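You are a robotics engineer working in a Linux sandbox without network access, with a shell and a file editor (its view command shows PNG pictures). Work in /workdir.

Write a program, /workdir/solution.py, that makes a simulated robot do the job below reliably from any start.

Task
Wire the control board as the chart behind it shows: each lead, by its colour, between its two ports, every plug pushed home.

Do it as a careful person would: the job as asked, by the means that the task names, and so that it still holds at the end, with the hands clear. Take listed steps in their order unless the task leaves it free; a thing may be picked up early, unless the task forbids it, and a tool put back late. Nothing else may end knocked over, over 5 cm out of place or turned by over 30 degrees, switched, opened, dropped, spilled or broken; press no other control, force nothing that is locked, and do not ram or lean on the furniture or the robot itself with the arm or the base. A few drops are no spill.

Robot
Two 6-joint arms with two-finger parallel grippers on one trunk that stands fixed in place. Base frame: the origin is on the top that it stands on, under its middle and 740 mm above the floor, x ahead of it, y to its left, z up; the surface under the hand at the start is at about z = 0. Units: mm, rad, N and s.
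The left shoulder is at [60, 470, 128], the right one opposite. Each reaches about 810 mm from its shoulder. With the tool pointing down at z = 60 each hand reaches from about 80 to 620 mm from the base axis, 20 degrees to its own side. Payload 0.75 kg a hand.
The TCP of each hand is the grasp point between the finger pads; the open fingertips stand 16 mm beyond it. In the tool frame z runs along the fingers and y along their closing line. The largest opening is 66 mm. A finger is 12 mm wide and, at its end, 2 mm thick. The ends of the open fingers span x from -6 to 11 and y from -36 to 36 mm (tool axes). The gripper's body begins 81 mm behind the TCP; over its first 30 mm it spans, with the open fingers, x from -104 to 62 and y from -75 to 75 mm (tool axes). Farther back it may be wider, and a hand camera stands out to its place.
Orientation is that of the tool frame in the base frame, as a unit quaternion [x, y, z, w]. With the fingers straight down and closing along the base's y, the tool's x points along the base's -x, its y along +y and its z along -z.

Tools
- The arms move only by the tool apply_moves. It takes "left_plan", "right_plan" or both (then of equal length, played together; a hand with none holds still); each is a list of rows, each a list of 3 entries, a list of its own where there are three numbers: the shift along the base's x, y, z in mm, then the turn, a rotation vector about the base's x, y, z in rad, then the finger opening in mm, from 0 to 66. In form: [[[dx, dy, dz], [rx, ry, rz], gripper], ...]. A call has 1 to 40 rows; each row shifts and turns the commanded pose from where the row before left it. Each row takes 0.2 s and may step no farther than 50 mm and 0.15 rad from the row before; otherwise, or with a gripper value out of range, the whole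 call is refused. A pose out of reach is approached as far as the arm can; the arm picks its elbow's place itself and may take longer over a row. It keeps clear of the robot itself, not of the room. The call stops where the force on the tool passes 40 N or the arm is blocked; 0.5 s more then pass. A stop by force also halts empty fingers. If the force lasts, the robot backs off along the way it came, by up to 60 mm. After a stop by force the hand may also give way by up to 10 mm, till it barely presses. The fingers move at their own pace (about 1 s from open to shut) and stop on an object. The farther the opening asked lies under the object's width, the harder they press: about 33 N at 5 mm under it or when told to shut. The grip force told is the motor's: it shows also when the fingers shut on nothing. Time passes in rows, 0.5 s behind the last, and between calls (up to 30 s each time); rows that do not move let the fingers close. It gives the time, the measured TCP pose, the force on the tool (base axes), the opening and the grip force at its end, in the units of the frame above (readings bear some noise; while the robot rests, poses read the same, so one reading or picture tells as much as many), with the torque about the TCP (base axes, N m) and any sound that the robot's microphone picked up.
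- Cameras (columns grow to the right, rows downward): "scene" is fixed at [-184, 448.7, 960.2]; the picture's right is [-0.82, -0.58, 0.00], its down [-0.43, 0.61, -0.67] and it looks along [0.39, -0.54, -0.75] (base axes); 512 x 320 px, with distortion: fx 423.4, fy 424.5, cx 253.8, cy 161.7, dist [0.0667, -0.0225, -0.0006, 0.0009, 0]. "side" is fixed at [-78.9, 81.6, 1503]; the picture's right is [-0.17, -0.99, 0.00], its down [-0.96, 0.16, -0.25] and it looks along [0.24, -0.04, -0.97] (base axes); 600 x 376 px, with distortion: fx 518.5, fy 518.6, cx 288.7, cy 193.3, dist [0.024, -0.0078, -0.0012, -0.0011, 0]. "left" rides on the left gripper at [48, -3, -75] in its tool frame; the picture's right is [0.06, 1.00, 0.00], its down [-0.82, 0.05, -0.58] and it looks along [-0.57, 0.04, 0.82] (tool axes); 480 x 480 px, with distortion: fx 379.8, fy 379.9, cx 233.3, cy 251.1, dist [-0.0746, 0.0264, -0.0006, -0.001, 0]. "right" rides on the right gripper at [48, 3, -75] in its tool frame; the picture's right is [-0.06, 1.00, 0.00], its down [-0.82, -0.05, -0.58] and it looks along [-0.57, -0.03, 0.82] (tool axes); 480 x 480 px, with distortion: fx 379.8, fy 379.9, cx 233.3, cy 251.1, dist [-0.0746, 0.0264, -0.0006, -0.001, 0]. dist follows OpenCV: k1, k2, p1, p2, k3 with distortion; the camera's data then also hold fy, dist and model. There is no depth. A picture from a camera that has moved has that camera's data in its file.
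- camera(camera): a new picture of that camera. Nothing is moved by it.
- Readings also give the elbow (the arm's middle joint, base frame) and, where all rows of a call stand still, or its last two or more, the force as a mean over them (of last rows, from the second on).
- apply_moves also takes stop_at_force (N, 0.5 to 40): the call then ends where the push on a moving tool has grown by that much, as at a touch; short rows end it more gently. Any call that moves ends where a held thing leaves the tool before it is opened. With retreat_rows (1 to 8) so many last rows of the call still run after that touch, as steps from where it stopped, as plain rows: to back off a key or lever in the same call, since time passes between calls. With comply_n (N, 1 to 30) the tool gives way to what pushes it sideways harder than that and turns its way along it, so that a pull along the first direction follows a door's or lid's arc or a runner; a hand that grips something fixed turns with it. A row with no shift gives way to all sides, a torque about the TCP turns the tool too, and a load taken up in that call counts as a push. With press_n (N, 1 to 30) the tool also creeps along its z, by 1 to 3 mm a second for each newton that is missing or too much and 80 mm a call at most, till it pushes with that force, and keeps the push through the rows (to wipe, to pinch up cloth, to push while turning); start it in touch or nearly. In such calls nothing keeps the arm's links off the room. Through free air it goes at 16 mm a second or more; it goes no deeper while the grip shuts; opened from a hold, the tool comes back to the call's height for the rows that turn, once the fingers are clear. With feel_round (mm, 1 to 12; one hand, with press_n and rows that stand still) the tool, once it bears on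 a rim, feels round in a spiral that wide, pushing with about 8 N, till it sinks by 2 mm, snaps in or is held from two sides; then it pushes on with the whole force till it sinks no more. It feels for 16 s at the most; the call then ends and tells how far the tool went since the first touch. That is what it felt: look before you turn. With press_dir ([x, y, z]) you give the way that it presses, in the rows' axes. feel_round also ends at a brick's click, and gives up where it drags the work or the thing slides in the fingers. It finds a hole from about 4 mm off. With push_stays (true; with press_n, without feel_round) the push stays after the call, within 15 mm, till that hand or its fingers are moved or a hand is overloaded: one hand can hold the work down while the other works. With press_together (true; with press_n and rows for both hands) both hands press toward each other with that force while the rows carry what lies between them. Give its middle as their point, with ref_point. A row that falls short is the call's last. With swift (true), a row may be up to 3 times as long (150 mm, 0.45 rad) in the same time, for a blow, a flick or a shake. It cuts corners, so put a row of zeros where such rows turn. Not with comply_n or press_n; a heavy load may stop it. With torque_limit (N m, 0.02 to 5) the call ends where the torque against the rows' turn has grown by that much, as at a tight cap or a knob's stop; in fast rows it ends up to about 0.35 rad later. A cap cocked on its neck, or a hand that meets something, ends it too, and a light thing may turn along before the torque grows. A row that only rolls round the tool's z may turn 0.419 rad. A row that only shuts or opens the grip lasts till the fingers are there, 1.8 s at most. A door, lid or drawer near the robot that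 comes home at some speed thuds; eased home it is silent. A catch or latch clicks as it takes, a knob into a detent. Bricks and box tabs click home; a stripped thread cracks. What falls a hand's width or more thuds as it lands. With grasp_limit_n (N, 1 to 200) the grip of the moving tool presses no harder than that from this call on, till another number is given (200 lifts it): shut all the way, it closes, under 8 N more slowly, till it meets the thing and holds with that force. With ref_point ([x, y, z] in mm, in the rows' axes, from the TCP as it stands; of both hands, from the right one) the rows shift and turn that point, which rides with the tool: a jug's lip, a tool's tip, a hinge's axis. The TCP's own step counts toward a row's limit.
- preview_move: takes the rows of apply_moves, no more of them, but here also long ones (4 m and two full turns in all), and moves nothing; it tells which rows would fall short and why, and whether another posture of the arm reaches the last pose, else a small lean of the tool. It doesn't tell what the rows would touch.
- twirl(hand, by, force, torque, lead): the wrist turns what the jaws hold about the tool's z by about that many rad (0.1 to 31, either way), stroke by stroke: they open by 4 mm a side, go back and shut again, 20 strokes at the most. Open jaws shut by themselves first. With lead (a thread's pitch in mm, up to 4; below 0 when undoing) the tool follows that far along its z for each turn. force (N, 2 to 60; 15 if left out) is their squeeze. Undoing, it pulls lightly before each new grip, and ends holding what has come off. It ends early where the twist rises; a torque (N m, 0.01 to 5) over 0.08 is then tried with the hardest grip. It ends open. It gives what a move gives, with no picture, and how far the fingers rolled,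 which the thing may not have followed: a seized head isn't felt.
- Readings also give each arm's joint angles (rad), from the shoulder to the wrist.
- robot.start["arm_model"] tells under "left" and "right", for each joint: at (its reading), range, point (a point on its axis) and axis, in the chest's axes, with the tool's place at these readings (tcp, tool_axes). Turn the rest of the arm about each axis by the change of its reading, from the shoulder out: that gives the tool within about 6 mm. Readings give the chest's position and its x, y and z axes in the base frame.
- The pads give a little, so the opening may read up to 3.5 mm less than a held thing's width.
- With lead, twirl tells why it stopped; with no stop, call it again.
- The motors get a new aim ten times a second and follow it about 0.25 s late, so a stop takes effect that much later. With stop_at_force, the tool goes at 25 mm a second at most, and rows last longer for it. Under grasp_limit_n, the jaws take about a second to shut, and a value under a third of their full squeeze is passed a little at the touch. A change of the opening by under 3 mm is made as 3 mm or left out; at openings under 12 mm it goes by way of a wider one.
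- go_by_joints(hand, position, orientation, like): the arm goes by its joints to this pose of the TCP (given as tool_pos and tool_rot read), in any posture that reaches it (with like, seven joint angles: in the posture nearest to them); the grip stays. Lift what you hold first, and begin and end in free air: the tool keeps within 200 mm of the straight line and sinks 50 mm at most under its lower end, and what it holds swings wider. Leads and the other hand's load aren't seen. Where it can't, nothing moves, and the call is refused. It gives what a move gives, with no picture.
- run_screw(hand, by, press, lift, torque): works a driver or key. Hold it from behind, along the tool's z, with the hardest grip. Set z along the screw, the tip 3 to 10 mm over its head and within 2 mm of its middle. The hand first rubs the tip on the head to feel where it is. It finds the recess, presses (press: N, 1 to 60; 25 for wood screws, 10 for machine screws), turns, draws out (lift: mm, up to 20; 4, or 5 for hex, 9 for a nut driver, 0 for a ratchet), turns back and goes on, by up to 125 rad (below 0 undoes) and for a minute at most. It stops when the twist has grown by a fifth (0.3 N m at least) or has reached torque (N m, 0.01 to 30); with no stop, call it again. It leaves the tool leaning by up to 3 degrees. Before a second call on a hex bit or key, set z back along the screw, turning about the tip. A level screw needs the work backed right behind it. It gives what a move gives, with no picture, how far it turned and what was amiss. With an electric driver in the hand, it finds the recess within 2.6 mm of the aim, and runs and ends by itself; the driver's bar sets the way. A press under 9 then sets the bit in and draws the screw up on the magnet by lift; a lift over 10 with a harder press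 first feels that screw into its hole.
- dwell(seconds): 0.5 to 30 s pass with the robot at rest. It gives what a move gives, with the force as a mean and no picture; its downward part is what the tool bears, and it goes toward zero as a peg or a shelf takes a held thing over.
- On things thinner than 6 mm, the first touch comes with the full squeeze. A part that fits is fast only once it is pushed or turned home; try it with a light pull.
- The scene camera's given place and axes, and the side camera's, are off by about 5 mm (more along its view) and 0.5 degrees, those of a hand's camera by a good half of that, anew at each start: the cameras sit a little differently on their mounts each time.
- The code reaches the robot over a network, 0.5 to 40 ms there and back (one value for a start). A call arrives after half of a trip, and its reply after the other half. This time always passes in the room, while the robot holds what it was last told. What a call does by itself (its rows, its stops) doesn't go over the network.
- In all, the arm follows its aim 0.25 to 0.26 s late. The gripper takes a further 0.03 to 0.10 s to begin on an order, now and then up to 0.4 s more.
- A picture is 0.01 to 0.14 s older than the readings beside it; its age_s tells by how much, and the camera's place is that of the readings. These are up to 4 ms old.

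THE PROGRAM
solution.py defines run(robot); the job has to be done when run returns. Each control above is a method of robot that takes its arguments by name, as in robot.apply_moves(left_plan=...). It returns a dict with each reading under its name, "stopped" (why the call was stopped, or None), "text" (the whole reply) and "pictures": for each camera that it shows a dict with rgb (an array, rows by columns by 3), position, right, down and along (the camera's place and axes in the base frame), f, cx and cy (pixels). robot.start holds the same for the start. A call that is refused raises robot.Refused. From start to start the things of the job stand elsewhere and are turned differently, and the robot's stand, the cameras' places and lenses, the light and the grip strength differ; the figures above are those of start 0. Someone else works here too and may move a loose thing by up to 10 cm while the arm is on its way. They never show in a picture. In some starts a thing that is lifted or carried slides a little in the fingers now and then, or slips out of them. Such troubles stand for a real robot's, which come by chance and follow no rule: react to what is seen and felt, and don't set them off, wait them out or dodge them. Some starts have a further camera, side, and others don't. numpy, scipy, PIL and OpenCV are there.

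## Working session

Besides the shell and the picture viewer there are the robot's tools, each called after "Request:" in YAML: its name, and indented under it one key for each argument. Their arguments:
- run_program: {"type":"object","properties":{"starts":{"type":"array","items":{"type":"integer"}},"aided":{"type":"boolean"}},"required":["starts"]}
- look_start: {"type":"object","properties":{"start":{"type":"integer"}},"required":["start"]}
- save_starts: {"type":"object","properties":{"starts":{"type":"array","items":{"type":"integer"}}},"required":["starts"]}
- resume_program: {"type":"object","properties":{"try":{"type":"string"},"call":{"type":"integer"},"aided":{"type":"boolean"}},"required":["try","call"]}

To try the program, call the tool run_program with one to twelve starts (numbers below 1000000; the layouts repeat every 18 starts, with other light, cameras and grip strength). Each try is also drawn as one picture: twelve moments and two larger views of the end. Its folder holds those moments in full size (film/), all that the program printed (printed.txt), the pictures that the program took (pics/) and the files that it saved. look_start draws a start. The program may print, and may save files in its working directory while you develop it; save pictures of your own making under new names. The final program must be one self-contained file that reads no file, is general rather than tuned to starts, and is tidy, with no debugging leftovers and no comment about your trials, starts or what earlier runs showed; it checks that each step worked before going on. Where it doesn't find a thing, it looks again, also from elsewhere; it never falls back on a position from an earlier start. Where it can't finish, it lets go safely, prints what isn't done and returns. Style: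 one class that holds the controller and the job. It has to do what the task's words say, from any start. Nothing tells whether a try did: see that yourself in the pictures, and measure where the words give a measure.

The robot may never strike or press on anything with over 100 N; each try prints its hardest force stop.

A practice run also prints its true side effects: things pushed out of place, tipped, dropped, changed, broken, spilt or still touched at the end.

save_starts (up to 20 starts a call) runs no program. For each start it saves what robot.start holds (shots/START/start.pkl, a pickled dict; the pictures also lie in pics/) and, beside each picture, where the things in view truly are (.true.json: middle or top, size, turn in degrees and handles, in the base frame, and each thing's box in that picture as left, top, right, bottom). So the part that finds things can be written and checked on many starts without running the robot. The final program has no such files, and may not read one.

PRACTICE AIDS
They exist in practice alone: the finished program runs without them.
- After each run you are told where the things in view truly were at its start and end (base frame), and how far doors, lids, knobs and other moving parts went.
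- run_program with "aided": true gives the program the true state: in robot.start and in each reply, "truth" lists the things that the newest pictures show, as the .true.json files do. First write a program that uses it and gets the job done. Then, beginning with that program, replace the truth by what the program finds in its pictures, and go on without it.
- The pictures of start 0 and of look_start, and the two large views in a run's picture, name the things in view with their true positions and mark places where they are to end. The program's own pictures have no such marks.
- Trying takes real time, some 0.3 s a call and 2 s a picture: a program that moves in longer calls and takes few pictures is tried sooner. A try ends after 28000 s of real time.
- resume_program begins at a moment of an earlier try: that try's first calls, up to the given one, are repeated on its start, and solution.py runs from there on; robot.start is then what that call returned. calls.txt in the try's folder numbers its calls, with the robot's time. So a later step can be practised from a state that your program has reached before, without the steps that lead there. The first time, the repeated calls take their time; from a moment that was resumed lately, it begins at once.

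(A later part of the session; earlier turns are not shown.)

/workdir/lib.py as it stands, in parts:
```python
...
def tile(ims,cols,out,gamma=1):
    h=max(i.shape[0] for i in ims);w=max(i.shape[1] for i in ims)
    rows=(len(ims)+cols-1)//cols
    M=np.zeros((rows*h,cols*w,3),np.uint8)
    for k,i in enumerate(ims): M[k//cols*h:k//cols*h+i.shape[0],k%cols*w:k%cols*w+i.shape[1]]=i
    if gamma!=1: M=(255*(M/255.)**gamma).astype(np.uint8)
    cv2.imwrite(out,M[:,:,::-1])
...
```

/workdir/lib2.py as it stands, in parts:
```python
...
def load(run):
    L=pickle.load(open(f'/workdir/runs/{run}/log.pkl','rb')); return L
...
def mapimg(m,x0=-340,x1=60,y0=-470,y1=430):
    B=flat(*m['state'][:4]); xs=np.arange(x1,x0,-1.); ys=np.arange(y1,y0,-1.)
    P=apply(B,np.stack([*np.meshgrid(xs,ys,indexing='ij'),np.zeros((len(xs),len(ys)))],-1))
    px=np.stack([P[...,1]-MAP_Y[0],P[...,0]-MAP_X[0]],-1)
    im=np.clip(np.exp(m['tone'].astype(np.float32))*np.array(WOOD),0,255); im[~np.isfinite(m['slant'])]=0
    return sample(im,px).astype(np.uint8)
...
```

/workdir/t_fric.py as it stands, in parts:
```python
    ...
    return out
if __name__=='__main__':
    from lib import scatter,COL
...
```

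```bash
cd /workdir && cat src/c_ctrl.py src/d_look.py
```

```text
# ---------------------------------------------------------------------------- controller and job

class Wiring:
    """Drives the arms, keeps the calibration and the map of the bench, and does the job."""

    SLOT = {"left": slice(4, 16), "right": slice(16, 28)}

    def __init__(self, robot):
        self.robot = robot
        self.reply = robot.start
        chest = pose(np.array(self.reply["chest axes"], float).T, self.reply["chest position"])
        self.arm, self.q, self.aim, self.slack, self.mount, self.grip = {}, {}, {}, {}, {}, {}
        for hand in HANDS:
            model = self.reply["arm_model"][hand]
            real = np.linalg.norm(model["axis"], axis=1) > 0.5
            axes = np.array(model["axis"], float)[real] @ chest[:3, :3].T
            u, _, v = np.linalg.svd(np.array(model["tool_axes"], float).T)
            self.arm[hand] = {"axis": axes / np.linalg.norm(axes, axis=1)[:, None], "real": real,
                              "point": apply(chest, np.array(model["point"])[real]),
                              "at": np.array(model["at"])[real], "range": np.array(model["range"])[real],
                              "tool": chest @ pose(u @ v, model["tcp"])}
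            self.q[hand] = self.joints(hand)
            self.aim[hand] = self.q[hand].copy()
            self.slack[hand] = np.zeros(6)
            self.grip[hand] = OPEN
            self.mount[hand] = inverse(self.read_pose(hand)) @ camera_pose(self.reply["pictures"][hand])
        self.given_mount = dict(self.mount)
        # The board's place, height and yaw; for each arm its joints' errors and its hand's offset.
        self.state = np.zeros(28)
        arm_doubt = np.r_[np.array([0.8, 0.8, 0.8, 2, 2, 3.5]) * DEG, 4, 4, 4, 0.4 * DEG, 0.4 * DEG, 0.4 * DEG]
        self.doubt = np.diag(np.r_[40, 40, 0.4, 8 * DEG, arm_doubt, arm_doubt] ** 2)
        self.drift = {hand: np.eye(4) for hand in HANDS}
        self.located = False
        self.tone = np.zeros((len(MAP_X), len(MAP_Y), 3), np.float32)
        self.slant = np.full(self.tone.shape[:2], np.inf)

    # ------------------------------------------------------------------------ where the hands are

    def read_pose(self, hand):
        return pose(Rotation.from_quat(self.reply[hand + "_tool_rot"]).as_matrix(), self.reply[hand + "_tool_pos"])

    def joints(self, hand):
        return np.array(self.reply[hand + "_joint angles"], float)[self.arm[hand]["real"]]

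    def board(self, state=None):
        return flat(*(self.state if state is None else state)[:4])

    def modelled(self, hand, q, state=None):
        """The pose of the fingers at joint readings q, by the calibration."""
        errors = (self.state if state is None else state)[self.SLOT[hand]]
        return forward(self.arm[hand], q + errors[:6])[0] @ nudge(errors[6:])

    def hand_pose(self, hand):
        return self.modelled(hand, self.q[hand]) @ self.drift[hand]

    def joints_for(self, hand, target, near):
        """The joint readings at which the fingers are at target, or None."""
        errors = self.state[self.SLOT[hand]]
        q = solve(self.arm[hand], target @ inverse(nudge(errors[6:]) @ self.drift[hand]), near + errors[:6])
        return None if q is None else q - errors[:6]

    # ------------------------------------------------------------------------ moving

    def send(self, hand, aims, **options):
        """Plays commanded joint angles, one row each or more where the step is long."""
        arm, steps = self.arm[hand], [self.aim[hand]]
        for aim in aims:
            jump = gap(forward(arm, steps[-1])[0], forward(arm, aim)[0])
            count = int(max(np.linalg.norm(jump[:3]) / 45, np.linalg.norm(jump[3:]) / 0.135))
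            steps += list(np.linspace(steps[-1], aim, count + 2)[1:])
        for first in range(0, len(steps) - 1, 40):
            poses = [forward(arm, aim)[0] for aim in steps[first:first + 41]]
            rows = [[step[:3].tolist(), step[3:].tolist(), float(self.grip[hand])] for step in map(gap, poses, poses[1:])]
            self.aim[hand] = steps[first + len(rows)]
            self.reply = self.robot.apply_moves(**{hand + "_plan": rows}, **options)
            self.q = {each: self.joints(each) for each in HANDS}
            if self.reply["stopped"] or "out of reach" in self.reply["text"]:
                self.aim[hand], self.slack[hand] = self.q[hand].copy(), np.zeros(6)
                return False
        return True

    def stiction(self, hand, q):
        reach = np.linalg.norm(forward(self.arm[hand], q)[0][:2, 3] - self.arm[hand]["point"][0][:2])
        return STICTION + STICTION_BY_REACH * reach / 1000

    def follow(self, hand, path, rest=0, **options):
        """Leads the joints through the readings in path, aiming ahead by what friction takes."""
        start = previous = self.q[hand]
        aim, slack, aims = self.aim[hand], self.slack[hand], []
        for q in path:
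            step, band = q - previous, self.stiction(hand, q)
            leaning = np.where(np.abs(step) > 0.03 * DEG, np.sign(step) * band, np.clip(slack, -band, band))
            aim, slack, previous = aim + step + leaning - slack, leaning, q
            aims.append(aim)
        if not self.send(hand, aims + aims[-1:] * rest, **options):
            return False
        moved = (self.q[hand] - start) * np.sign(slack) > 0.15 * DEG
        self.slack[hand] = np.where(moved, slack, np.clip(slack + previous - self.q[hand], -band, band))
        return True

    def strain(self, hand, q):
        """Above 0 where a posture comes too near the trunk, a wall beside the bench or a joint's end."""
        arm, side = self.arm[hand], 1 if hand == "left" else -1
        elbow = apply(chain(arm, q)[2], arm["point"][2])
        room = max(side * arm["point"][0][1] + 20, side * self.state[1] + BOARD_END + ELBOW_ROOM if self.located else 0)
        return max(q[0] - 1.29, (side * elbow[1] - room) / 300, 0.55 - q[2], q[2] - 2.95, 0.45 - q[4], q[4] - 2.12,
                   abs(q[5]) - 2.95, -0.9 - q[0])

    def route(self, hand, targets, start, q, pace=28.0):
        """Joint readings along straight lines from start through the targets, or None."""
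        path, allowed = [], max(self.strain(hand, q), 0) + 0.02
        for target in targets:
            miss = gap(start, target)
            count = max(1, int(np.ceil(max(np.linalg.norm(miss[:3]) / pace, np.linalg.norm(miss[3:]) / 0.1))))
            for share in np.arange(1, count + 1) / count:
                between = pose(pose(miss[3:] * share)[:3, :3] @ start[:3, :3], start[:3, 3] + miss[:3] * share)
                q = self.joints_for(hand, between, q)
                if q is None or self.strain(hand, q) > allowed:
                    return None
                path.append(q)
            start = target
        return path

    def go(self, hand, *targets, pace=28.0, rest=0, **options):
        path = self.route(hand, targets, self.hand_pose(hand), self.q[hand], pace)
        return path is not None and self.follow(hand, path, rest, **options)

    def set_grip(self, hand, opening, rest=0, **options):
        self.grip[hand] = opening
        self.send(hand, [self.aim[hand]] * (1 + rest), **options)
        return self.reply[hand + "_gripper_width"]

    # ------------------------------------------------------------------------ looking

    def snap(self, hand):
        view = dict(self.robot.camera(camera=hand)["pictures"][hand], hand=hand)
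        smooth = cv2.GaussianBlur(view["rgb"].astype(np.float32), (0, 0), 0.7)
        view.update(root=np.sqrt(smooth), log=np.log(smooth + 12), q=self.q[hand].copy(),
                    tone=(np.log(smooth + 4) - find_wood(view["rgb"])).astype(np.float32),
                    opening=self.reply[hand + "_gripper_width"])
        view["free"] = free_of_fingers(view, self.mount[hand], view["opening"])
        view["eye"] = self.hand_pose(hand) @ self.mount[hand]
        return view

    def register(self, view, coarse=False, least=4):
        """Finds the board in a picture, and by it the hand's true pose; the calibration learns from that."""
        hand, q = view["hand"], view["q"]
        # The board's pose in the hand's frame, about a pivot at the fingers, and its doubt.
        expected = inverse(self.modelled(hand, q)) @ self.board()
        pivot = inverse(expected) @ pose(expected[:3, :3], (0, 0, 20))

        def seen_from(state):
            return inverse(self.modelled(hand, q, state)) @ self.board(state) @ pivot

        base = seen_from(self.state)
        slope = np.zeros((6, len(self.state)))
        for k in np.r_[0:4, self.SLOT[hand]]:
            slope[:, k] = offset(inverse(base) @ seen_from(self.state + 1e-4 * np.eye(len(self.state))[k])) / 1e-4
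        prior = slope @ self.doubt @ slope.T + spread(0.6, 0.8, 0.5, 0.25, 0.2, 0.25)
        T = inverse(self.mount[hand]) @ base

        def measure(T, each):
            T = T @ inverse(pivot)
            rows = find_edges(view, T, BOARD_EDGES, each, 1.5 + each / 3) if each >= 2 else find_marks(view, T, each)
            if len(rows):
                rows[:, :3] = apply(inverse(pivot), rows[:, :3])
            return rows

        z = np.zeros(6)
        if coarse:
            score, found = match_board(view, T @ inverse(pivot), 30)
            if score < 0.45:
                return 0
            z = fit(view, T, prior, measure, (14, 9, 6, 4), offset(inverse(T) @ found @ pivot))[0]
        z, left, residual = fit(view, T, prior, measure, (0.8, 0.4, 0.3), z)
        good = int(np.sum(np.abs(residual) < 2.5))
        if good < least or good < 0.7 * len(residual):
            return 0
        gain = self.doubt @ slope.T @ np.linalg.inv(prior)
        self.state = self.state + gain @ z
        self.doubt = self.doubt - gain @ (prior - left) @ gain.T
        true = self.board() @ pivot @ inverse(base @ nudge(z))
        self.drift[hand] = inverse(self.modelled(hand, q)) @ true
        view["eye"] = true @ self.mount[hand]
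        return good

    # ------------------------------------------------------------------------ travelling

    def reaches(self, hand, target):
        """Joint readings for a pose, if the arm can take it without strain."""
        shoulder, side = self.arm[hand]["point"][0], 1 if hand == "left" else -1
        wrist = apply(target, (0, 0, -200))
        waist = np.arctan2(wrist[1] - shoulder[1], wrist[0] - shoulder[0])
        if np.hypot(*wrist[:2]) < 170 or np.hypot(*apply(target, (-104, 0, -95))[:2]) < 85:
            return None
        q = self.joints_for(hand, target, np.array([-side * waist, 0.2, 1.5, 0.0, 1.3,
                                                    -side * wrap(waist - heading(target) + np.pi)]))
        return q if q is not None and self.strain(hand, q) < 0 else None

    def swing(self, hand, target):
        """Joint readings evenly between the arm's posture and that for target, if the hand stays up on the way."""
        start, end = self.q[hand], self.reaches(hand, target)
        if end is None:
            return None
        path = list(np.linspace(start, end, 2 + int(np.max(np.abs(end - start) / [0.04, 0.04, 0.05, 0.08, 0.06, 0.08])))[1:])
        floor = min(self.hand_pose(hand)[2, 3], target[2, 3], 90) - 3
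        return path if all(self.modelled(hand, q)[2, 3] > floor for q in path) else None

    def travel(self, hand, target, height=110.0, rest=1):
        """Goes to a pose by way of a safe height, after the other hand has made room."""
        other = HANDS[hand == "left"]
        if abs(self.hand_pose(other)[1, 3] - target[1, 3]) < 400 and not self.parked(other) and not self.park(other):
            return False
        start = self.hand_pose(hand)
        rise, above = (raised(end, max(height - end[2, 3], 0)) for end in (start, target))
        middle = flat(*(self.arm[hand]["point"][0][:2] * [1, 0.55] + [270, 0]), max(height, 160), 0) @ downward()
        for stations in ([rise, above], [rise, pose(middle[:3, :3], (rise[:3, 3] + above[:3, 3]) / 2), above],
                         [rise, middle, above], [raised(start, 30), middle, raised(target, 30)]):
            path = self.route(hand, stations + [target], start, self.q[hand])
            if path is not None:
                return self.follow(hand, path, rest)
        for station in (self.resting_pose(hand), above):
            path = self.swing(hand, station)
            if path is None or not self.follow(hand, path):
                return False
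        return self.go(hand, target, rest=rest)

    def resting_pose(self, hand):
        return flat(*(self.arm[hand]["point"][0][:2] * [1, 0.85] + [270, 0]), 240, 0) @ downward()

    def parked(self, hand):
        return np.linalg.norm(gap(self.hand_pose(hand), self.resting_pose(hand))[:3]) < 60

    def park(self, hand):
        self.travel(hand, self.resting_pose(hand), rest=0)
        return self.parked(hand)

    # ------------------------------------------------------------------------ finding the board

    def viewpoint(self, hand, point, distance, yaw, lean, row=110):
        """The hand's pose from which a point shows in the middle of the given row of its picture."""
        sight = np.array([0, (row - 250) / 380, 1])
        ahead = apply(self.mount[hand], distance * sight / np.linalg.norm(sight))
        return flat(*point, yaw) @ downward(lean) @ pose(shift=-ahead)

    def nearer_hand(self, point):
        return min(HANDS, key=lambda hand: np.linalg.norm(self.arm[hand]["point"][0][:2] - point[:2]))

    def learn_mount(self, hand, views):
        mount = find_mount(views, self.given_mount[hand])
        if mount is not None:
            self.mount[hand] = mount
            for view in views:
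                view["free"] = free_of_fingers(view, mount, view["opening"])
                view["eye"] = self.modelled(hand, view["q"]) @ mount
        return mount is not None

    def find_board(self):
        """Looks from one place after the other till the board's ports and labels are made out."""
        for x, y in ((330, -150), (330, 150), (230, -200), (230, 200), (430, -300), (430, 300)):
            hand, views = self.nearer_hand(np.array([x, y])), []
            for aside, yaw in ((-40, 12), (40, -12), (0, 0)):
                if self.travel(hand, flat(x + aside / 2, y + aside, 230, yaw * DEG) @ downward(), rest=2):
                    views.append(self.snap(hand))
            if len(views) < 3 or not self.learn_mount(hand, views):
                continue
            for view in views[::-1]:
                for place in spot_board(view):
                    self.state[:4] = place
                    if self.register(view, coarse=True, least=12):
                        self.located = True
                        return hand
        return None

    def calibrate(self, hand):
        """Learns an arm's errors from pictures of the board taken in different postures."""
        side = 1 if hand == "left" else -1
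        shoulder = apply(inverse(self.board()), self.arm[hand]["point"][0])[1]
        middle = side * np.clip(side * shoulder - 280, 60, 250)
        good = 0
        for stage in (((0, 270, 0, -5), (40, 230, 25, 10), (-40, 230, -25, 5)),
                      ((30, 170, -30, 15), (-30, 170, 30, 0), (0, 135, 0, 12), (0, 260, -15 * side, 25))):
            views = []
            for aside, distance, yaw, lean in stage:
                point = apply(self.board(), (0, middle + side * aside, PORT_Z))
                target = self.viewpoint(hand, point, distance, self.state[3] + yaw * DEG, lean * DEG, 230)
                if self.reaches(hand, target) is not None and self.travel(hand, target, rest=2):
                    views.append(self.snap(hand))
            if not good and (not views or not self.learn_mount(hand, views)):
                return False
            good += sum(bool(self.register(view, coarse=True, least=8)) for view in views)
            if not good:
                return False
        return good >= 3

    # ------------------------------------------------------------------------ the map of the bench

    def chart_bench(self, view, steepest=0.8):
        """Enters a picture into the map wherever it is newer, or looks down more steeply."""
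        pixels, shown, slant = overhead(view, MAP_X, MAP_Y, 6.0)
        better = shown & (slant < steepest) & (slant < self.slant)
        self.tone[better], self.slant[better] = sample(view["tone"], pixels)[better], slant[better]

    def forget(self):
        """Lets new pictures replace what the map holds."""
        self.slant[np.isfinite(self.slant)] = 9.0

    def overlook(self, point, distance=330.0):
        """Takes a picture of the bench round a point, with whichever hand gets there."""
        first = self.nearer_hand(point)
        for lean, row in ((-18, 150), (-8, 150), (0, 190), (10, 220)):
            for hand in (first, HANDS[first == "left"]):
                for yaw in np.array([0, 45, 90, 135, -45, -90, 170]) * (-DEG if hand == "left" else DEG):
                    target = self.viewpoint(hand, (*point[:2], 0), distance, yaw, lean * DEG, row)
                    if self.reaches(hand, target) is not None:
                        self.grip[hand] = OPEN
                        if self.travel(hand, target, rest=2):
                            view = self.snap(hand)
                            self.chart_bench(view)
                            return view
        return None

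    def lead_map(self, colour):
        """Where the map shows a lead's colour on the bench before the board."""
        board = inverse(self.board())
        before = board[0, 0] * MAP_X[:, None] + board[0, 1] * MAP_Y + board[0, 3] < -LIP - 2
        return (likeness(self.tone, colour) * before).astype(np.float32)
```

```bash
cd /workdir && cat src/e_hand.py src/x_dev.py src/e8.py; cat lib2.py; cat lib.py
```

```text
    # ------------------------------------------------------------------------ handling a plug

    def settle(self, hand, target, tries=3):
        """Goes to a pose nearby and corrects what friction leaves; False if the hand comes down on something."""
        for _ in range(tries):
            moved = self.go(hand, target, pace=10, rest=1)
            miss = gap(target, self.hand_pose(hand))[:3]
            if not moved or (miss[2] > 2 and self.reply[hand + "_force"][2] > 8):
                return False
            if np.linalg.norm(miss) < 0.8:
                break
        return True

    def see_lying(self, view, colour, plug, doubt):
        """A lying plug's pose from a close picture, or None; doubt is how far it may be from where it was."""
        height = SHAPES[LEADS[colour][0]]["body"][2]
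        expected = inverse(view["eye"]) @ plug
        steps = np.linspace(-1, 1, 11)
        guess, _ = search_plug(view, expected, colour, grid([0], [0], steps[1::2] * 2 * doubt * DEG),
                               grid(steps * doubt, steps * doubt * 0.6, [0]))
        loose, share = fit_plug(view, guess, colour, spread(3, 3, 4, 8, 6, 4), guess)
        seen = view["eye"] @ loose
        middle, eye = body_middle(seen), view["eye"][:3, 3]
        say('   lying', round(share, 2), np.r_[middle[2] - height / 2, np.degrees(np.arcsin(seen[2, :2]))]); note(plug=loose, col=colour, stage='lying')  #D
        if abs(middle[2] - height / 2) < 2.5 and abs(seen[2, 0]) < 0.08:
            middle = eye + (middle - eye) * (eye[2] - height / 2) / (eye[2] - middle[2])
            level = inverse(view["eye"]) @ flat(*middle, heading(seen)) @ pose(shift=-MIDDLE)
            seen = view["eye"] @ fit_plug(view, level, colour, spread(3, 3, 0.3, 0.3, 0.3, 4), level)[0]
        return seen if share > 0.45 else None

    def see_held(self, view, colour, held):
        """The held plug's pose in the hand's frame, or None where the picture doesn't show it there."""
        mount = self.mount[view["hand"]]
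        expected = inverse(mount) @ held
        guess, _ = search_plug(view, expected, colour, grid([0], np.arange(-16, 17, 2) * DEG, [0]), grid([-1, 0, 1], [0], [-0.5, 0, 0.5]))
        seen, share = fit_plug(view, expected, colour, about_pads(spread(1, 0.3, 0.4, 0.7, 5, 0.7)), guess)
        if share < 0.75:
            guess, _ = search_plug(view, expected, colour, grid([0], np.arange(-36, 37, 4) * DEG, [0]),
                                   grid(np.arange(-10, 10.1, 0.8), [0], np.arange(-7, 4.1, 1.2)))
            slipped, more = fit_plug(view, guess, colour, spread(3, 0.3, 2, 0.7, 5, 0.7), guess)
            if more > share + 0.1:
                seen, share = slipped, more
        say('   held', round(share, 2), degs(offset(inverse(expected) @ seen))); note(plug=seen, col=colour, stage='held')  #D
        return mount @ seen if share > 0.4 else None

    def pick(self, hand, colour, plug, grip):
        """Takes a lying plug and lifts it; gives its pose in the hand's frame, or None."""
        kind = LEADS[colour][0]
        _, width, height = SHAPES[kind]["body"]
        self.grip[hand] = 40
        if not self.travel(hand, raised(plug @ grip, 50), rest=2):
            return None
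        view = self.snap(hand)
        self.forget()
        self.chart_bench(view, 1.2)
        near = [T for _, T in spot_plugs(self.lead_map(colour), kind) if np.linalg.norm(body_middle(T) - body_middle(plug)) < 25]
        plug = self.see_lying(view, colour, near[0], 5) if near else None
        if plug is None:
            return None
        self.grip[hand] = width + 9
        for height_over, tries in ((18, 1), (7, 1), (0, 3)):
            level = flat(*plug[:2, 3], height / 2, heading(plug))
            if not self.settle(hand, raised(level @ grip, height_over), tries):
                say('   blocked', height_over, self.reply[hand + '_force'])  #D
                self.go(hand, raised(self.hand_pose(hand), 40))
                return None
            if height_over != 7:
                seen = self.see_lying(self.snap(hand), colour, plug, 2.5)
                plug = plug if seen is None else seen
        shift = offset(grip @ inverse(self.hand_pose(hand)) @ plug) * [1, 0, 1, 0, 1, 0]
        held = inverse(grip) @ nudge(shift)
        opening = self.set_grip(hand, 0)
        say('   gripped', opening, degs(shift))  #D
        self.go(hand, raised(self.hand_pose(hand), 30), rest=1)
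        return self.see_held(self.snap(hand), colour, held)

    def socket(self, port, out=0.0, up=0.0):
        """The pose of a plug that is home in a port, or so far before and above that."""
        return self.board() @ pose(shift=(-out, PORTS[port][0], PORT_Z + up))

    def nose_place(self, hand, nose, port):
        """Where a point of the hand is from a port's mouth, in the board's axes, and how the joints shift it."""
        T, J = forward(self.arm[hand], self.q[hand])
        mouth = inverse(self.socket(port))
        return apply(mouth @ self.hand_pose(hand), nose), mouth[:3, :3] @ (J[:3] + np.cross(J[3:].T, T[:3, :3] @ nose).T)

    def creep(self, hand, nose, port, place):
        """A short, fine move of the nose; the wrist's joints, which move in jerks, stay as they are."""
        at, J = self.nose_place(hand, nose, port)
        return self.follow(hand, [self.q[hand] + np.r_[np.linalg.solve(J[:, :3], place - at), 0, 0, 0]], rest=1)

    def push(self, hand, nose, port, home, height, forces):
        """Pushes the nose straight along the port's axis with one force after the other, holding its height.

        Stops early where the nose stays on the face. Tells whether the plug was heard to snap home.
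        """
        unloaded, lag, wrist, lift = self.aim[hand] - self.slack[hand] - self.q[hand], self.slack[hand][:3], self.aim[hand][3:], 0.0
        for force in forces:
            at, J = self.nose_place(hand, nose, port)
            lift += 0.5 * (height - at[2]) * (force > 0)
            step = np.linalg.solve(J[:, :3], (np.clip(home + 0.7 - at[0], 0.5, 2.5), -at[1] * (at[0] < -0.8), height - at[2] + lift))
            aim = np.r_[self.q[hand][:3] + unloaded[:3] + lag + step, wrist] + J[0] / 1000 * force / STIFFNESS
            if not self.send(hand, [(self.aim[hand] + aim) / 2, aim, aim]):
                break
            self.slack[hand] = aim - self.q[hand] - unloaded
            say('   push', force, self.nose_place(hand, nose, port)[0], self.reply[hand + '_force'])  #D
            if self.heard("snap"):
                break
        return self.heard("snap")

    def heard(self, sound):
        return sound in str(self.reply.get("heard"))


import pickle as _pickle, time as _time
np.set_printoptions(suppress=True, linewidth=220, precision=1)
_out = open('out.txt', 'w', buffering=1)
class Tap:
    """development only: records every call"""
    def __init__(self, robot):
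        self._r = robot; self.start = robot.start; self.Refused = robot.Refused; self.log = [('start', {}, self.slim(robot.start))]; self.truth = robot.start.get('truth'); Tap.me = self
    def slim(self, r):
        r = dict(r); r['pictures'] = {c: dict(p, rgb=cv2.imencode('.png', p['rgb'])[1]) for c, p in r.get('pictures', {}).items()}; return r
    def __getattr__(self, name):
        def call(**kw):
            r = getattr(self._r, name)(**kw); self.log.append((name, kw, self.slim(r)))
            if r.get('truth'): self.truth = r['truth']
            t = [l for l in r['text'].split('\n') if not l.startswith(('left_', 'right_', 'chest', 't:', 'left joints allow', 'right joints allow', 'stops so far', 'hardest', 'taken', 'picture'))]
            t = ' '.join(t)
            for a, b in (('the commanded pose is now the measured one', ''), ('(the readings are from after the stop)', ''), ('tool went since the first touch', 'went'), ('it sank and bears again, or is held from two sides', 'sank'), ('hand out of reach, approached as far as the arm can', 'OOR'), ('the force on the tool passed its limit', 'FORCE'), ('stopped in row', 'row')): t = t.replace(a, b)
            if t and name != 'camera': say('      !!', t[:160])
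            return r
        return call
    def save(self): _pickle.dump(self.log, open('log.pkl', 'wb'))
def say(*a): print(f'[{len(Tap.me.log)-1}]', *a, file=_out)
def degs(z): return np.r_[z[:3], np.degrees(z[3:])]
def note(**kw): Tap.me.log[-1][2].setdefault('note', {}).update(kw)
def tplug(name, near):
    c = [t for t in Tap.me.truth or [] if t['name'] == name + ' plug']
    if not c: return np.eye(4), 0
    t = min(c, key=lambda t: np.hypot(*(np.array(t['centre'][:2]) - near[:2])))
    return flat(*t['centre'], (t['yaw'] + 90) * DEG) @ pose(shift=(t['size'][2] / 2 - SHAPES[LEADS[name][0]]['nose'][0], 0, 0)), t['tilt']
_snap = Wiring.snap
def _snap2(self, h):
    v = _snap(self, h); note(eye=v['eye'], mount=self.mount[h], board=self.board(), state=self.state.copy(), aim=self.aim[h].copy()); return v
Wiring.snap = _snap2
def job(tap):
    w=Wiring(tap)
    for h in HANDS: w.park(h)
    first=w.find_board(); cal=set(); T0=tap.start['truth']
    for col,ports in (('white',(5,3)),('orange',(6,)),('yellow',(7,))):
        kind=LEADS[col][0]; G=grip_on(kind,15*DEG,along=17); L=SHAPES[kind]['nose'][0]
        c=[tplug(col,np.array(t['centre']))[0] for t in T0 if t['name']==col+' plug']; opts=[]
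        for P in c:
          for port in ports:
            opts+=[(w.reaches(h,w.socket(port)@G)[0]+abs(P[1,3]-w.socket(port)[1,3])/3000,h,P,port) for h in HANDS if all(w.reaches(h,T) is not None for T in (P@G,raised(P@G,60),w.socket(port)@G,w.socket(port,55,45)@G))]
        for _,h,P,port in sorted(opts,key=lambda o:o[0])[:3]:
            if h not in cal: say('calib',h,w.calibrate(h)); cal.add(h)
            say('PLUG',col,port,h,P[:2,3],w.reaches(h,w.socket(port)@G)); H=w.pick(h,col,P,G)
            if H is not None: break
            w.set_grip(h,40)
        else: continue
        tip=lambda: degs(offset(inverse(w.socket(port))@w.hand_pose(h)@H@pose(shift=(L,0,0))))
        def look(held):
            nonlocal H
            v=w.snap(h); n=w.register(v); note(col=col,H=H,port=port,eye2=v['eye'])
            if held: X=w.see_held(v,col,H); H=H if X is None else X
            T,t=tplug(col,w.socket(port)[:3,3]); say(' look',n,tip(),t)
        if not w.travel(h,w.socket(port,L+35,5)@inverse(H),height=55): say('no way'); continue
        for k in range(6):
            look(True); w.go(h,w.socket(port,L+20)@inverse(H),pace=10); w.go(h,w.socket(port,L+12)@inverse(H),pace=10,rest=1); look(False)
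            nose=apply(H,(L,0,0)); tr=[]
            for out in (7,4,1.8):
                w.creep(h,nose,port,np.array([-out,0,0])); tr.append(tip()[:3])
            say(' CREEP',*tr,tip()[3:])
            w.snap(h); note(col=col,H=H,port=port,stage='before')
            snap=w.push(h,nose,port,L,0,(0,4,8) if k<5 else (0,4,8,12,16,20,24,28))
            w.snap(h); note(col=col,H=H,port=port,stage='pushed'); say(' RESULT',col,k,tr[-1],tip(),snap)
            if snap or k==5: break
            w.go(h,w.socket(port,L+8)@inverse(H),w.socket(port,L+32,3)@inverse(H),pace=12,rest=1)
        w.follow(h,[w.q[h]]); say(' RELAXED',tip()); look(True)
        w.set_grip(h,26); w.go(h,raised(w.hand_pose(h),45),rest=1); v=w.snap(h); w.register(v); note(col=col,stage='end',port=port,eye2=v['eye'])
def run(robot):
    tap=Tap(robot)
    try: job(tap)
    finally: tap.save()
import pickle,cv2,numpy as np,sys
from lib import tile,zoom
np.set_printoptions(suppress=True,linewidth=220,precision=2)
G={'say':lambda *a:None,'note':lambda **k:None}
exec(''.join(open('/workdir/src/'+f).read() for f in ('a_geom.py','b_plug.py','c_ctrl.py','d_look.py','e_hand.py')),G); globals().update(G)
def degs(z): return np.r_[z[:3], np.degrees(z[3:])]
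def load(run):
    L=pickle.load(open(f'/workdir/runs/{run}/log.pkl','rb')); return L
def dec(p): return dict(p,rgb=cv2.imdecode(p['rgb'],1))
def viewat(L,i):
    name,kw,r=L[i]; h=kw['camera']; v=dec(r['pictures'][h]); v['hand']=h
    j=i
    while h+'_gripper_width' not in L[j][2]: j-=1
    v['rd']=L[j][2]; v['opening']=v['rd'][h+'_gripper_width']; v['truth']=r.get('truth')
    g=cv2.GaussianBlur(v['rgb'].astype(np.float32),(0,0),.7); v['root']=np.sqrt(g); v['log']=np.log(g+12); v['tone']=(np.log(g+4)-find_wood(v['rgb'])).astype(np.float32)
    return v
def mount0(st,h): return inverse(pose(Rotation.from_quat(st[h+'_tool_rot']).as_matrix(),st[h+'_tool_pos']))@camera_pose(st['pictures'][h])
def overlay(v,T,col,s=4,found=None,half=90):
    o=outline(v,T,LEADS[col][0],2.0); c=np.clip(o[:,3:5].mean(0).astype(int),half,480-half); x0,y0=c-half
    im=zoom(v['rgb'],s,(x0,y0,x0+2*half,y0+2*half))
    for p in o[:,3:5]: cv2.circle(im,tuple(np.int32((p-[x0,y0]+.5)*s)),1,(0,255,255),-1)
    if found is not None:
        for p in found[:,3:5]: cv2.circle(im,tuple(np.int32((p-[x0,y0]+.5)*s)),2,(255,0,255),1)
    return im
def mapimg(m,x0=-340,x1=60,y0=-470,y1=430):
    B=flat(*m['state'][:4]); xs=np.arange(x1,x0,-1.); ys=np.arange(y1,y0,-1.)
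    P=apply(B,np.stack([*np.meshgrid(xs,ys,indexing='ij'),np.zeros((len(xs),len(ys)))],-1))
    px=np.stack([P[...,1]-MAP_Y[0],P[...,0]-MAP_X[0]],-1)
    im=np.clip(np.exp(m['tone'].astype(np.float32))*np.array(WOOD),0,255); im[~np.isfinite(m['slant'])]=0
    return sample(im,px).astype(np.uint8)
def noted(L,i):
    v=viewat(L,i); n=L[i][2].get('note',{}); v.update(n); v['free']=free_of_fingers(v,n['mount'],v['opening']); return v
def show(run,idx,out='v/a.png',cols=4,s=2,half=110,rois=True):
    L=load(run); ims=[]
    for i in idx:
        v=noted(L,i)
        if 'plug' in v and rois: im=overlay(v,v['plug'],v['col'],s,find_outline(v,v['plug'],v['col'],2),half)
        else: im=cv2.resize(v['rgb'],(2*half*s,)*2,interpolation=cv2.INTER_AREA)
        cv2.putText(im,f"{i} {v.get('stage','')}",(3,14),0,.5,(255,255,0)); ims.append(im)
    tile(ims,cols,out)
import pickle,cv2,numpy as np,glob,json
from scipy.spatial.transform import Rotation as Rot
def pics(run):
    out=[]
    for e in pickle.load(open(f'runs/{run}/log.pkl','rb')):
        if e[0]=='pic':
            p=dict(e[2]['pictures'][e[1]]); p['hand']=e[1]; p['rd']=e[3]; p['truth']=e[2].get('truth'); out.append(p)
    return out
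def start(run): return pickle.load(open(f'runs/{run}/log.pkl','rb'))[0][1]
def camRT(p):
    R=np.array([p['right'],p['down'],p['along']],float).T
    u,_,v=np.linalg.svd(R)
    return u@v,np.array(p['position'],float)
def proj(p,X,R=None,t=None):
    if R is None: R,t=camRT(p)
    Y=(np.asarray(X,float)-t)@R
    x=Y[...,0]/Y[...,2]; y=Y[...,1]/Y[...,2]; k1,k2,p1,p2,k3=p['dist']; r2=x*x+y*y
    s=1+k1*r2+k2*r2*r2
    return np.stack([p['f']*(x*s+2*p1*x*y+p2*(r2+2*x*x))+p['cx'],p['fy']*(y*s+p1*(r2+2*y*y)+2*p2*x*y)+p['cy']],-1)
def rays(p,uv,R=None):
    if R is None: R=camRT(p)[0]
    K=np.array([[p['f'],0,p['cx']],[0,p['fy'],p['cy']],[0,0,1]])
    n=cv2.undistortPoints(np.asarray(uv,float).reshape(-1,1,2),K,np.array(p['dist'],float)).reshape(-1,2)
    return np.c_[n,np.ones(len(n))]@R.T
def onplane(p,uv,ax,val,R=None,t=None):
    if R is None: R,t=camRT(p)
    d=rays(p,uv,R); return t+d*((val-t[ax])/d[:,ax])[:,None]
def tile(ims,cols,out,gamma=1):
    h=max(i.shape[0] for i in ims);w=max(i.shape[1] for i in ims)
    rows=(len(ims)+cols-1)//cols
    M=np.zeros((rows*h,cols*w,3),np.uint8)
    for k,i in enumerate(ims): M[k//cols*h:k//cols*h+i.shape[0],k%cols*w:k%cols*w+i.shape[1]]=i
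    if gamma!=1: M=(255*(M/255.)**gamma).astype(np.uint8)
    cv2.imwrite(out,M[:,:,::-1])
def zoom(im,s,crop=None,grid=0):
    x0=y0=0
    if crop: x0,y0=crop[:2]; im=im[crop[1]:crop[3],crop[0]:crop[2]]
    im=cv2.resize(im,None,fx=s,fy=s,interpolation=cv2.INTER_CUBIC)
    if grid:
        for x in range(0,640,grid):
            X=int((x-x0+.5)*s); cv2.line(im,(X,0),(X,6),(255,255,0)); cv2.putText(im,str(x),(X+2,16),0,.35,(255,255,0))
            Y=int((x-y0+.5)*s); cv2.line(im,(0,Y),(6,Y),(255,255,0)); cv2.putText(im,str(x),(8,Y+4),0,.35,(255,255,0))
    return im
def scatter(series,w=300,h=260,title=''):
    im=np.full((h,w,3),255,np.uint8); X=np.concatenate([s[0] for s in series]); Y=np.concatenate([s[1] for s in series])
    x0,x1,y0,y1=X.min(),X.max()+1e-9,Y.min(),Y.max()+1e-9
    f=lambda x,y:(int(35+(x-x0)/(x1-x0)*(w-45)),int(h-20-(y-y0)/(y1-y0)*(h-35)))
    for v in np.linspace(y0,y1,5): cv2.line(im,f(x0,v),f(x1,v),(225,)*3); cv2.putText(im,'%.3g'%v,(0,f(x0,v)[1]),0,.33,(0,0,0))
    for v in np.linspace(x0,x1,4): cv2.putText(im,'%.3g'%v,(f(v,y0)[0]-14,h-5),0,.33,(0,0,0))
    for x,y,c in series:
        for a,b in zip(x,y): cv2.circle(im,f(a,b),2,c,-1)
    cv2.putText(im,title,(60,10),0,.4,(0,0,0)); return im
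COL=[(220,0,0),(0,0,220),(0,160,0),(200,150,0),(180,0,180),(0,170,170),(90,90,90),(0,0,0)]
```

```bash
cd /workdir && sed -n 340,378p src/a_geom.py; cat src/e5.py; ls runs | tail -40; ls v | head -50; ls shots/0 shots/0/pics
```

```text
        if corners[:, 2].min() > 15:
            pixels = project(view, corners) / shrink + border
            cv2.fillConvexPoly(image, np.int32(pixels * 8), [int(v) for v in colour] + [255], 8, 3)

    for y in range(-340, 340, 20):
        face([(-25, y, 0), (DEPTH + 40, y, 0), (DEPTH + 40, y + 20, 0), (-25, y + 20, 0)], WOOD)
    for y in np.arange(-BOARD_END, BOARD_END, 26):
        face([(-LIP, y, FEET), (DEPTH + LIP, y, PLATE), (DEPTH + LIP, y + 26, PLATE), (-LIP, y + 26, FEET)], BLACK)
    eye = inverse(T)[:3, 3]
    for y, width, colour, _, _ in sorted(MODULES, key=lambda module: -abs(module[0] - eye[1])):
        a, b, colour = y - width / 2, y + width / 2, np.array(colour)
        for end in (a, b):
            face([(0, end, PLATE), (DEPTH, end, PLATE), (DEPTH, end, TOP), (0, end, TOP)], colour * 0.5)
        face([(0, a, PLATE), (0, b, PLATE), (0, b, TOP), (0, a, TOP)], colour * 0.85)
        face([(0, a, TOP), (0, b, TOP), (DEPTH, b, TOP), (DEPTH, a, TOP)], colour)
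    return image.astype(np.float32)


def correlate(image, shown, pattern, covered):
    """Normalised correlation of a masked pattern over a masked image, and the overlap's area."""
    def slide(a, b):
        return cv2.matchTemplate(np.ascontiguousarray(a, np.float32), np.ascontiguousarray(b, np.float32), cv2.TM_CCORR)

    area = slide(shown, covered) + 1
    both = first = second = 0
    for k in range(3):
        a, b = image[..., k] * shown, pattern[..., k] * covered
        sum_a, sum_b = slide(a, covered), slide(shown, b)
        both = both + slide(a, b) - sum_a * sum_b / area
        first = first + slide(a * image[..., k], covered) - sum_a ** 2 / area
        second = second + slide(shown, b * pattern[..., k]) - sum_b ** 2 / area
    return both / np.sqrt(np.maximum(first * second, 1.0)), area


def match_board(view, T, border):
    """Rolls and swings the camera till the drawing of the board fits the picture; also gives the score."""
    shrink = 4
    picture = cv2.resize(view["root"], None, fx=1 / shrink, fy=1 / shrink, interpolation=cv2.INTER_AREA)
    free = cv2.resize(view["free"], None, fx=1 / shrink, fy=1 / shrink, interpolation=cv2.INTER_AREA) > 0.99
def survey(w):
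    w.forget()
    for x,ys in ((-90,(330,150,-30,-210,-390)),(-240,(-370,-200,0,200,350))):
        for y in ys: w.overlook(apply(w.board(),(x,y,0)))
def trial(w,h,col,H,port,off,force,feel,first):
    kind=LEADS[col][0]; nose=SHAPES[kind]['nose'][0]
    tip=lambda: degs(offset(inverse(w.socket(port))@w.hand_pose(h)@H@pose(shift=(nose,0,0))))
    def true():
        T,t=tplug(col,w.socket(port)[:3,3]); return degs(offset(inverse(w.socket(port))@T@pose(shift=(nose,0,0))))[[0,1,2,5]],t
    say('TRIAL',col,port,off,force,feel)
    if not w.travel(h,w.socket(port,nose+45,8)@inverse(H),height=55 if first else 0): say('no way'); return None
    v=w.snap(h); n=w.register(v); H=w.see_held(v,col,H)
    if H is None: return None
    w.settle(h,w.socket(port,nose+10)@inverse(H),1); v=w.snap(h); n=w.register(v); w.see_held(v,col,H); say(' at 10',n,tip(),true())
    w.settle(h,w.socket(port,nose+2)@pose(shift=(0,*off))@inverse(H),2); t0=w.reply['t']; say(' start',tip())
    ok=w.press(h,force,feel_round=feel) if feel else w.press(h,force,12)
    say(' RESULT',ok,tip(),'t %.1f'%(w.reply['t']-t0),w.reply.get(h+'_mean force'))
    v=w.snap(h); n=w.register(v); H2=w.see_held(v,col,H); say(' seen',n,tip(),true())
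    if not ok and tip()[0]>2.5:
        ok=w.press(h,30,12); say(' AGAIN',ok,tip(),w.reply.get(h+'_mean force')); w.go(h,w.hand_pose(h)); v=w.snap(h); w.see_held(v,col,H); say(' seen',true())
    return H
def pull(w,h,port):
    x0=w.hand_pose(h); out=[]
    for k in range(14):
        T=forward(w.arm[h],w.aim[h])[0]; T[0,3]-=2.5 if k<10 else 5
        if not w.send(h,[solve(w.arm[h],T,w.aim[h])]*2): break
        d=x0[0,3]-w.hand_pose(h)[0,3]; out.append((round(d,1),w.reply[h+'_force'][0]))
        if d>11: break
    say(' pull',*out); return d>11
def job(tap):
    w=Wiring(tap)
    for h in HANDS: w.park(h)
    first=w.find_board(); say('found',first,w.state[:4])
    for h in (first,HANDS[first=='left']): say('calib',h,w.calibrate(h))
    survey(w); _pickle.dump(dict(tone=w.tone.astype(np.float16),slant=w.slant.astype(np.float16),state=w.state),open('map.pkl','wb'))
    rng=np.random.default_rng(int(abs(w.state[1])*100))
    for col,ports in (('white',(3,5)),('orange',(6,8)),('blue',(2,4))):
        kind=LEADS[col][0]; G=grip_on(kind,15*DEG)
        c=sorted([X for s,X in spot_plugs(w.lead_map(col),kind)][:2],key=lambda X:-X[1,3]); opts=[]
        for P,port in zip(c,ports):
            Q=w.socket(port)
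            opts+=[(np.linalg.norm(Q[:3,3]-P[:3,3]),h,P,port) for h in HANDS if all(w.reaches(h,T) is not None for T in (P@G,raised(P@G,60),Q@G,w.socket(port,55,45)@G))]
        for _,h,P,port in sorted(opts,key=lambda o:o[0])[:2]:
            say('PLUG',col,port,h,P[:2,3],w.reaches(h,w.socket(port)@G)); H=w.pick(h,col,P,G)
            if H is not None: break
            w.set_grip(h,40)
        else: continue
        T=[((0,0),22,3),(tuple(rng.uniform(-2.5,2.5,2).round(1)),28,4),((0,0),28,0)]
        for k,(off,force,feel) in enumerate(T):
            H=trial(w,h,col,H,port,off,force,feel,k==0)
            if H is None or k==2 or not pull(w,h,port): break
        w.set_grip(h,26); w.go(h,raised(w.hand_pose(h),45),rest=1); v=w.snap(h); w.register(v); note(col=col,stage='end',port=port,eye2=v['eye'])
    for h in HANDS: w.park(h)
def run(robot):
    tap=Tap(robot)
    try: job(tap)
    finally: tap.save()
003_start0
003_start3
003_start6
004_start0
004_start6
005_start0
006_start0
006_start1
006_start10
006_start11
006_start2
006_start3
006_start4
006_start5
006_start6
006_start7
006_start8
006_start9
007_start0
008_start2
008_start7
009_start12
009_start13
009_start14
009_start15
009_start16
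009_start17
010_start2
010_start3
011_start0
011_start12
011_start14
011_start17
011_start7
012_start0
012_start13
012_start14
012_start17
012_start2
012_start7
a.png
b.png
c.png
d.png
e.png
shots/0:
pics
start.pkl

shots/0/pics:
000_left.json
000_left.png
000_left.true.json
000_right.json
000_right.png
000_right.true.json
000_scene.json
000_scene.png
000_scene.true.json
000_side.json
000_side.png
000_side.true.json
```

View /workdir/start0/pics/000_scene.png

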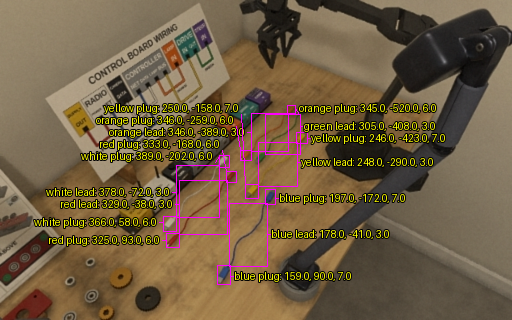

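```bash
cd /workdir && cat > t_maps.py <<'E'
from lib2 import *
import sys
def getmap(k): return pickle.load(open(f'runs/{"006" if k<12 else "009"}_start{k}/map.pkl','rb'))
if __name__=='__main__':
    ims=[]
    for k in map(int,sys.argv[1:]):
        m=getmap(k); im=mapimg(m); cv2.putText(im,f"{k} x{m['state'][0]:.0f} y{m['state'][1]:.0f}",(5,20),0,.6,(255,255,255),2); ims.append(im)
    tile(ims,2,'v/a.png')
E
python t_maps.py 0 1 2 3 4 5
```

```text
(no output)
```

View /workdir/v/a.png

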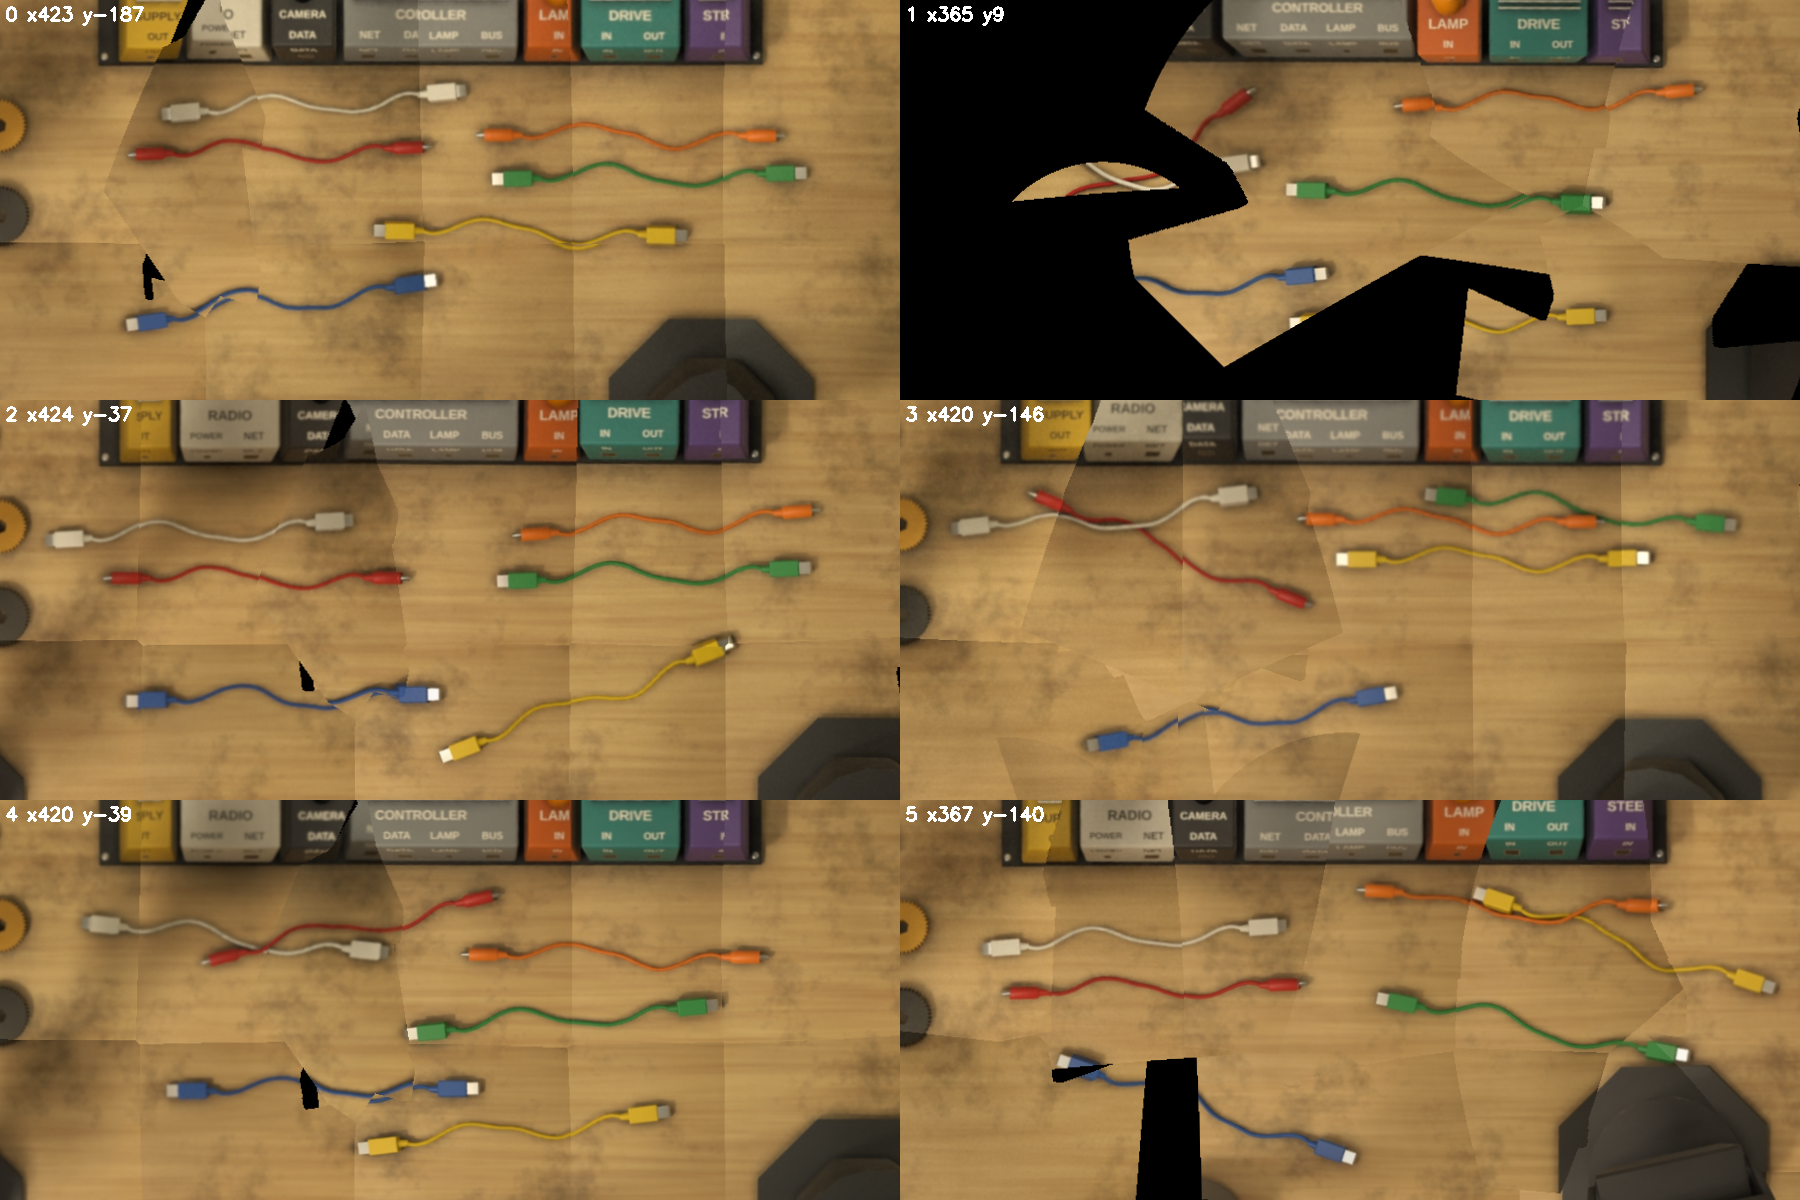

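```bash
cd /workdir && python t_maps.py 6 7 8 9 10 11 && cp v/a.png v/b.png && python t_maps.py 12 13 14 15 16 17
```

```text
(no output)
```

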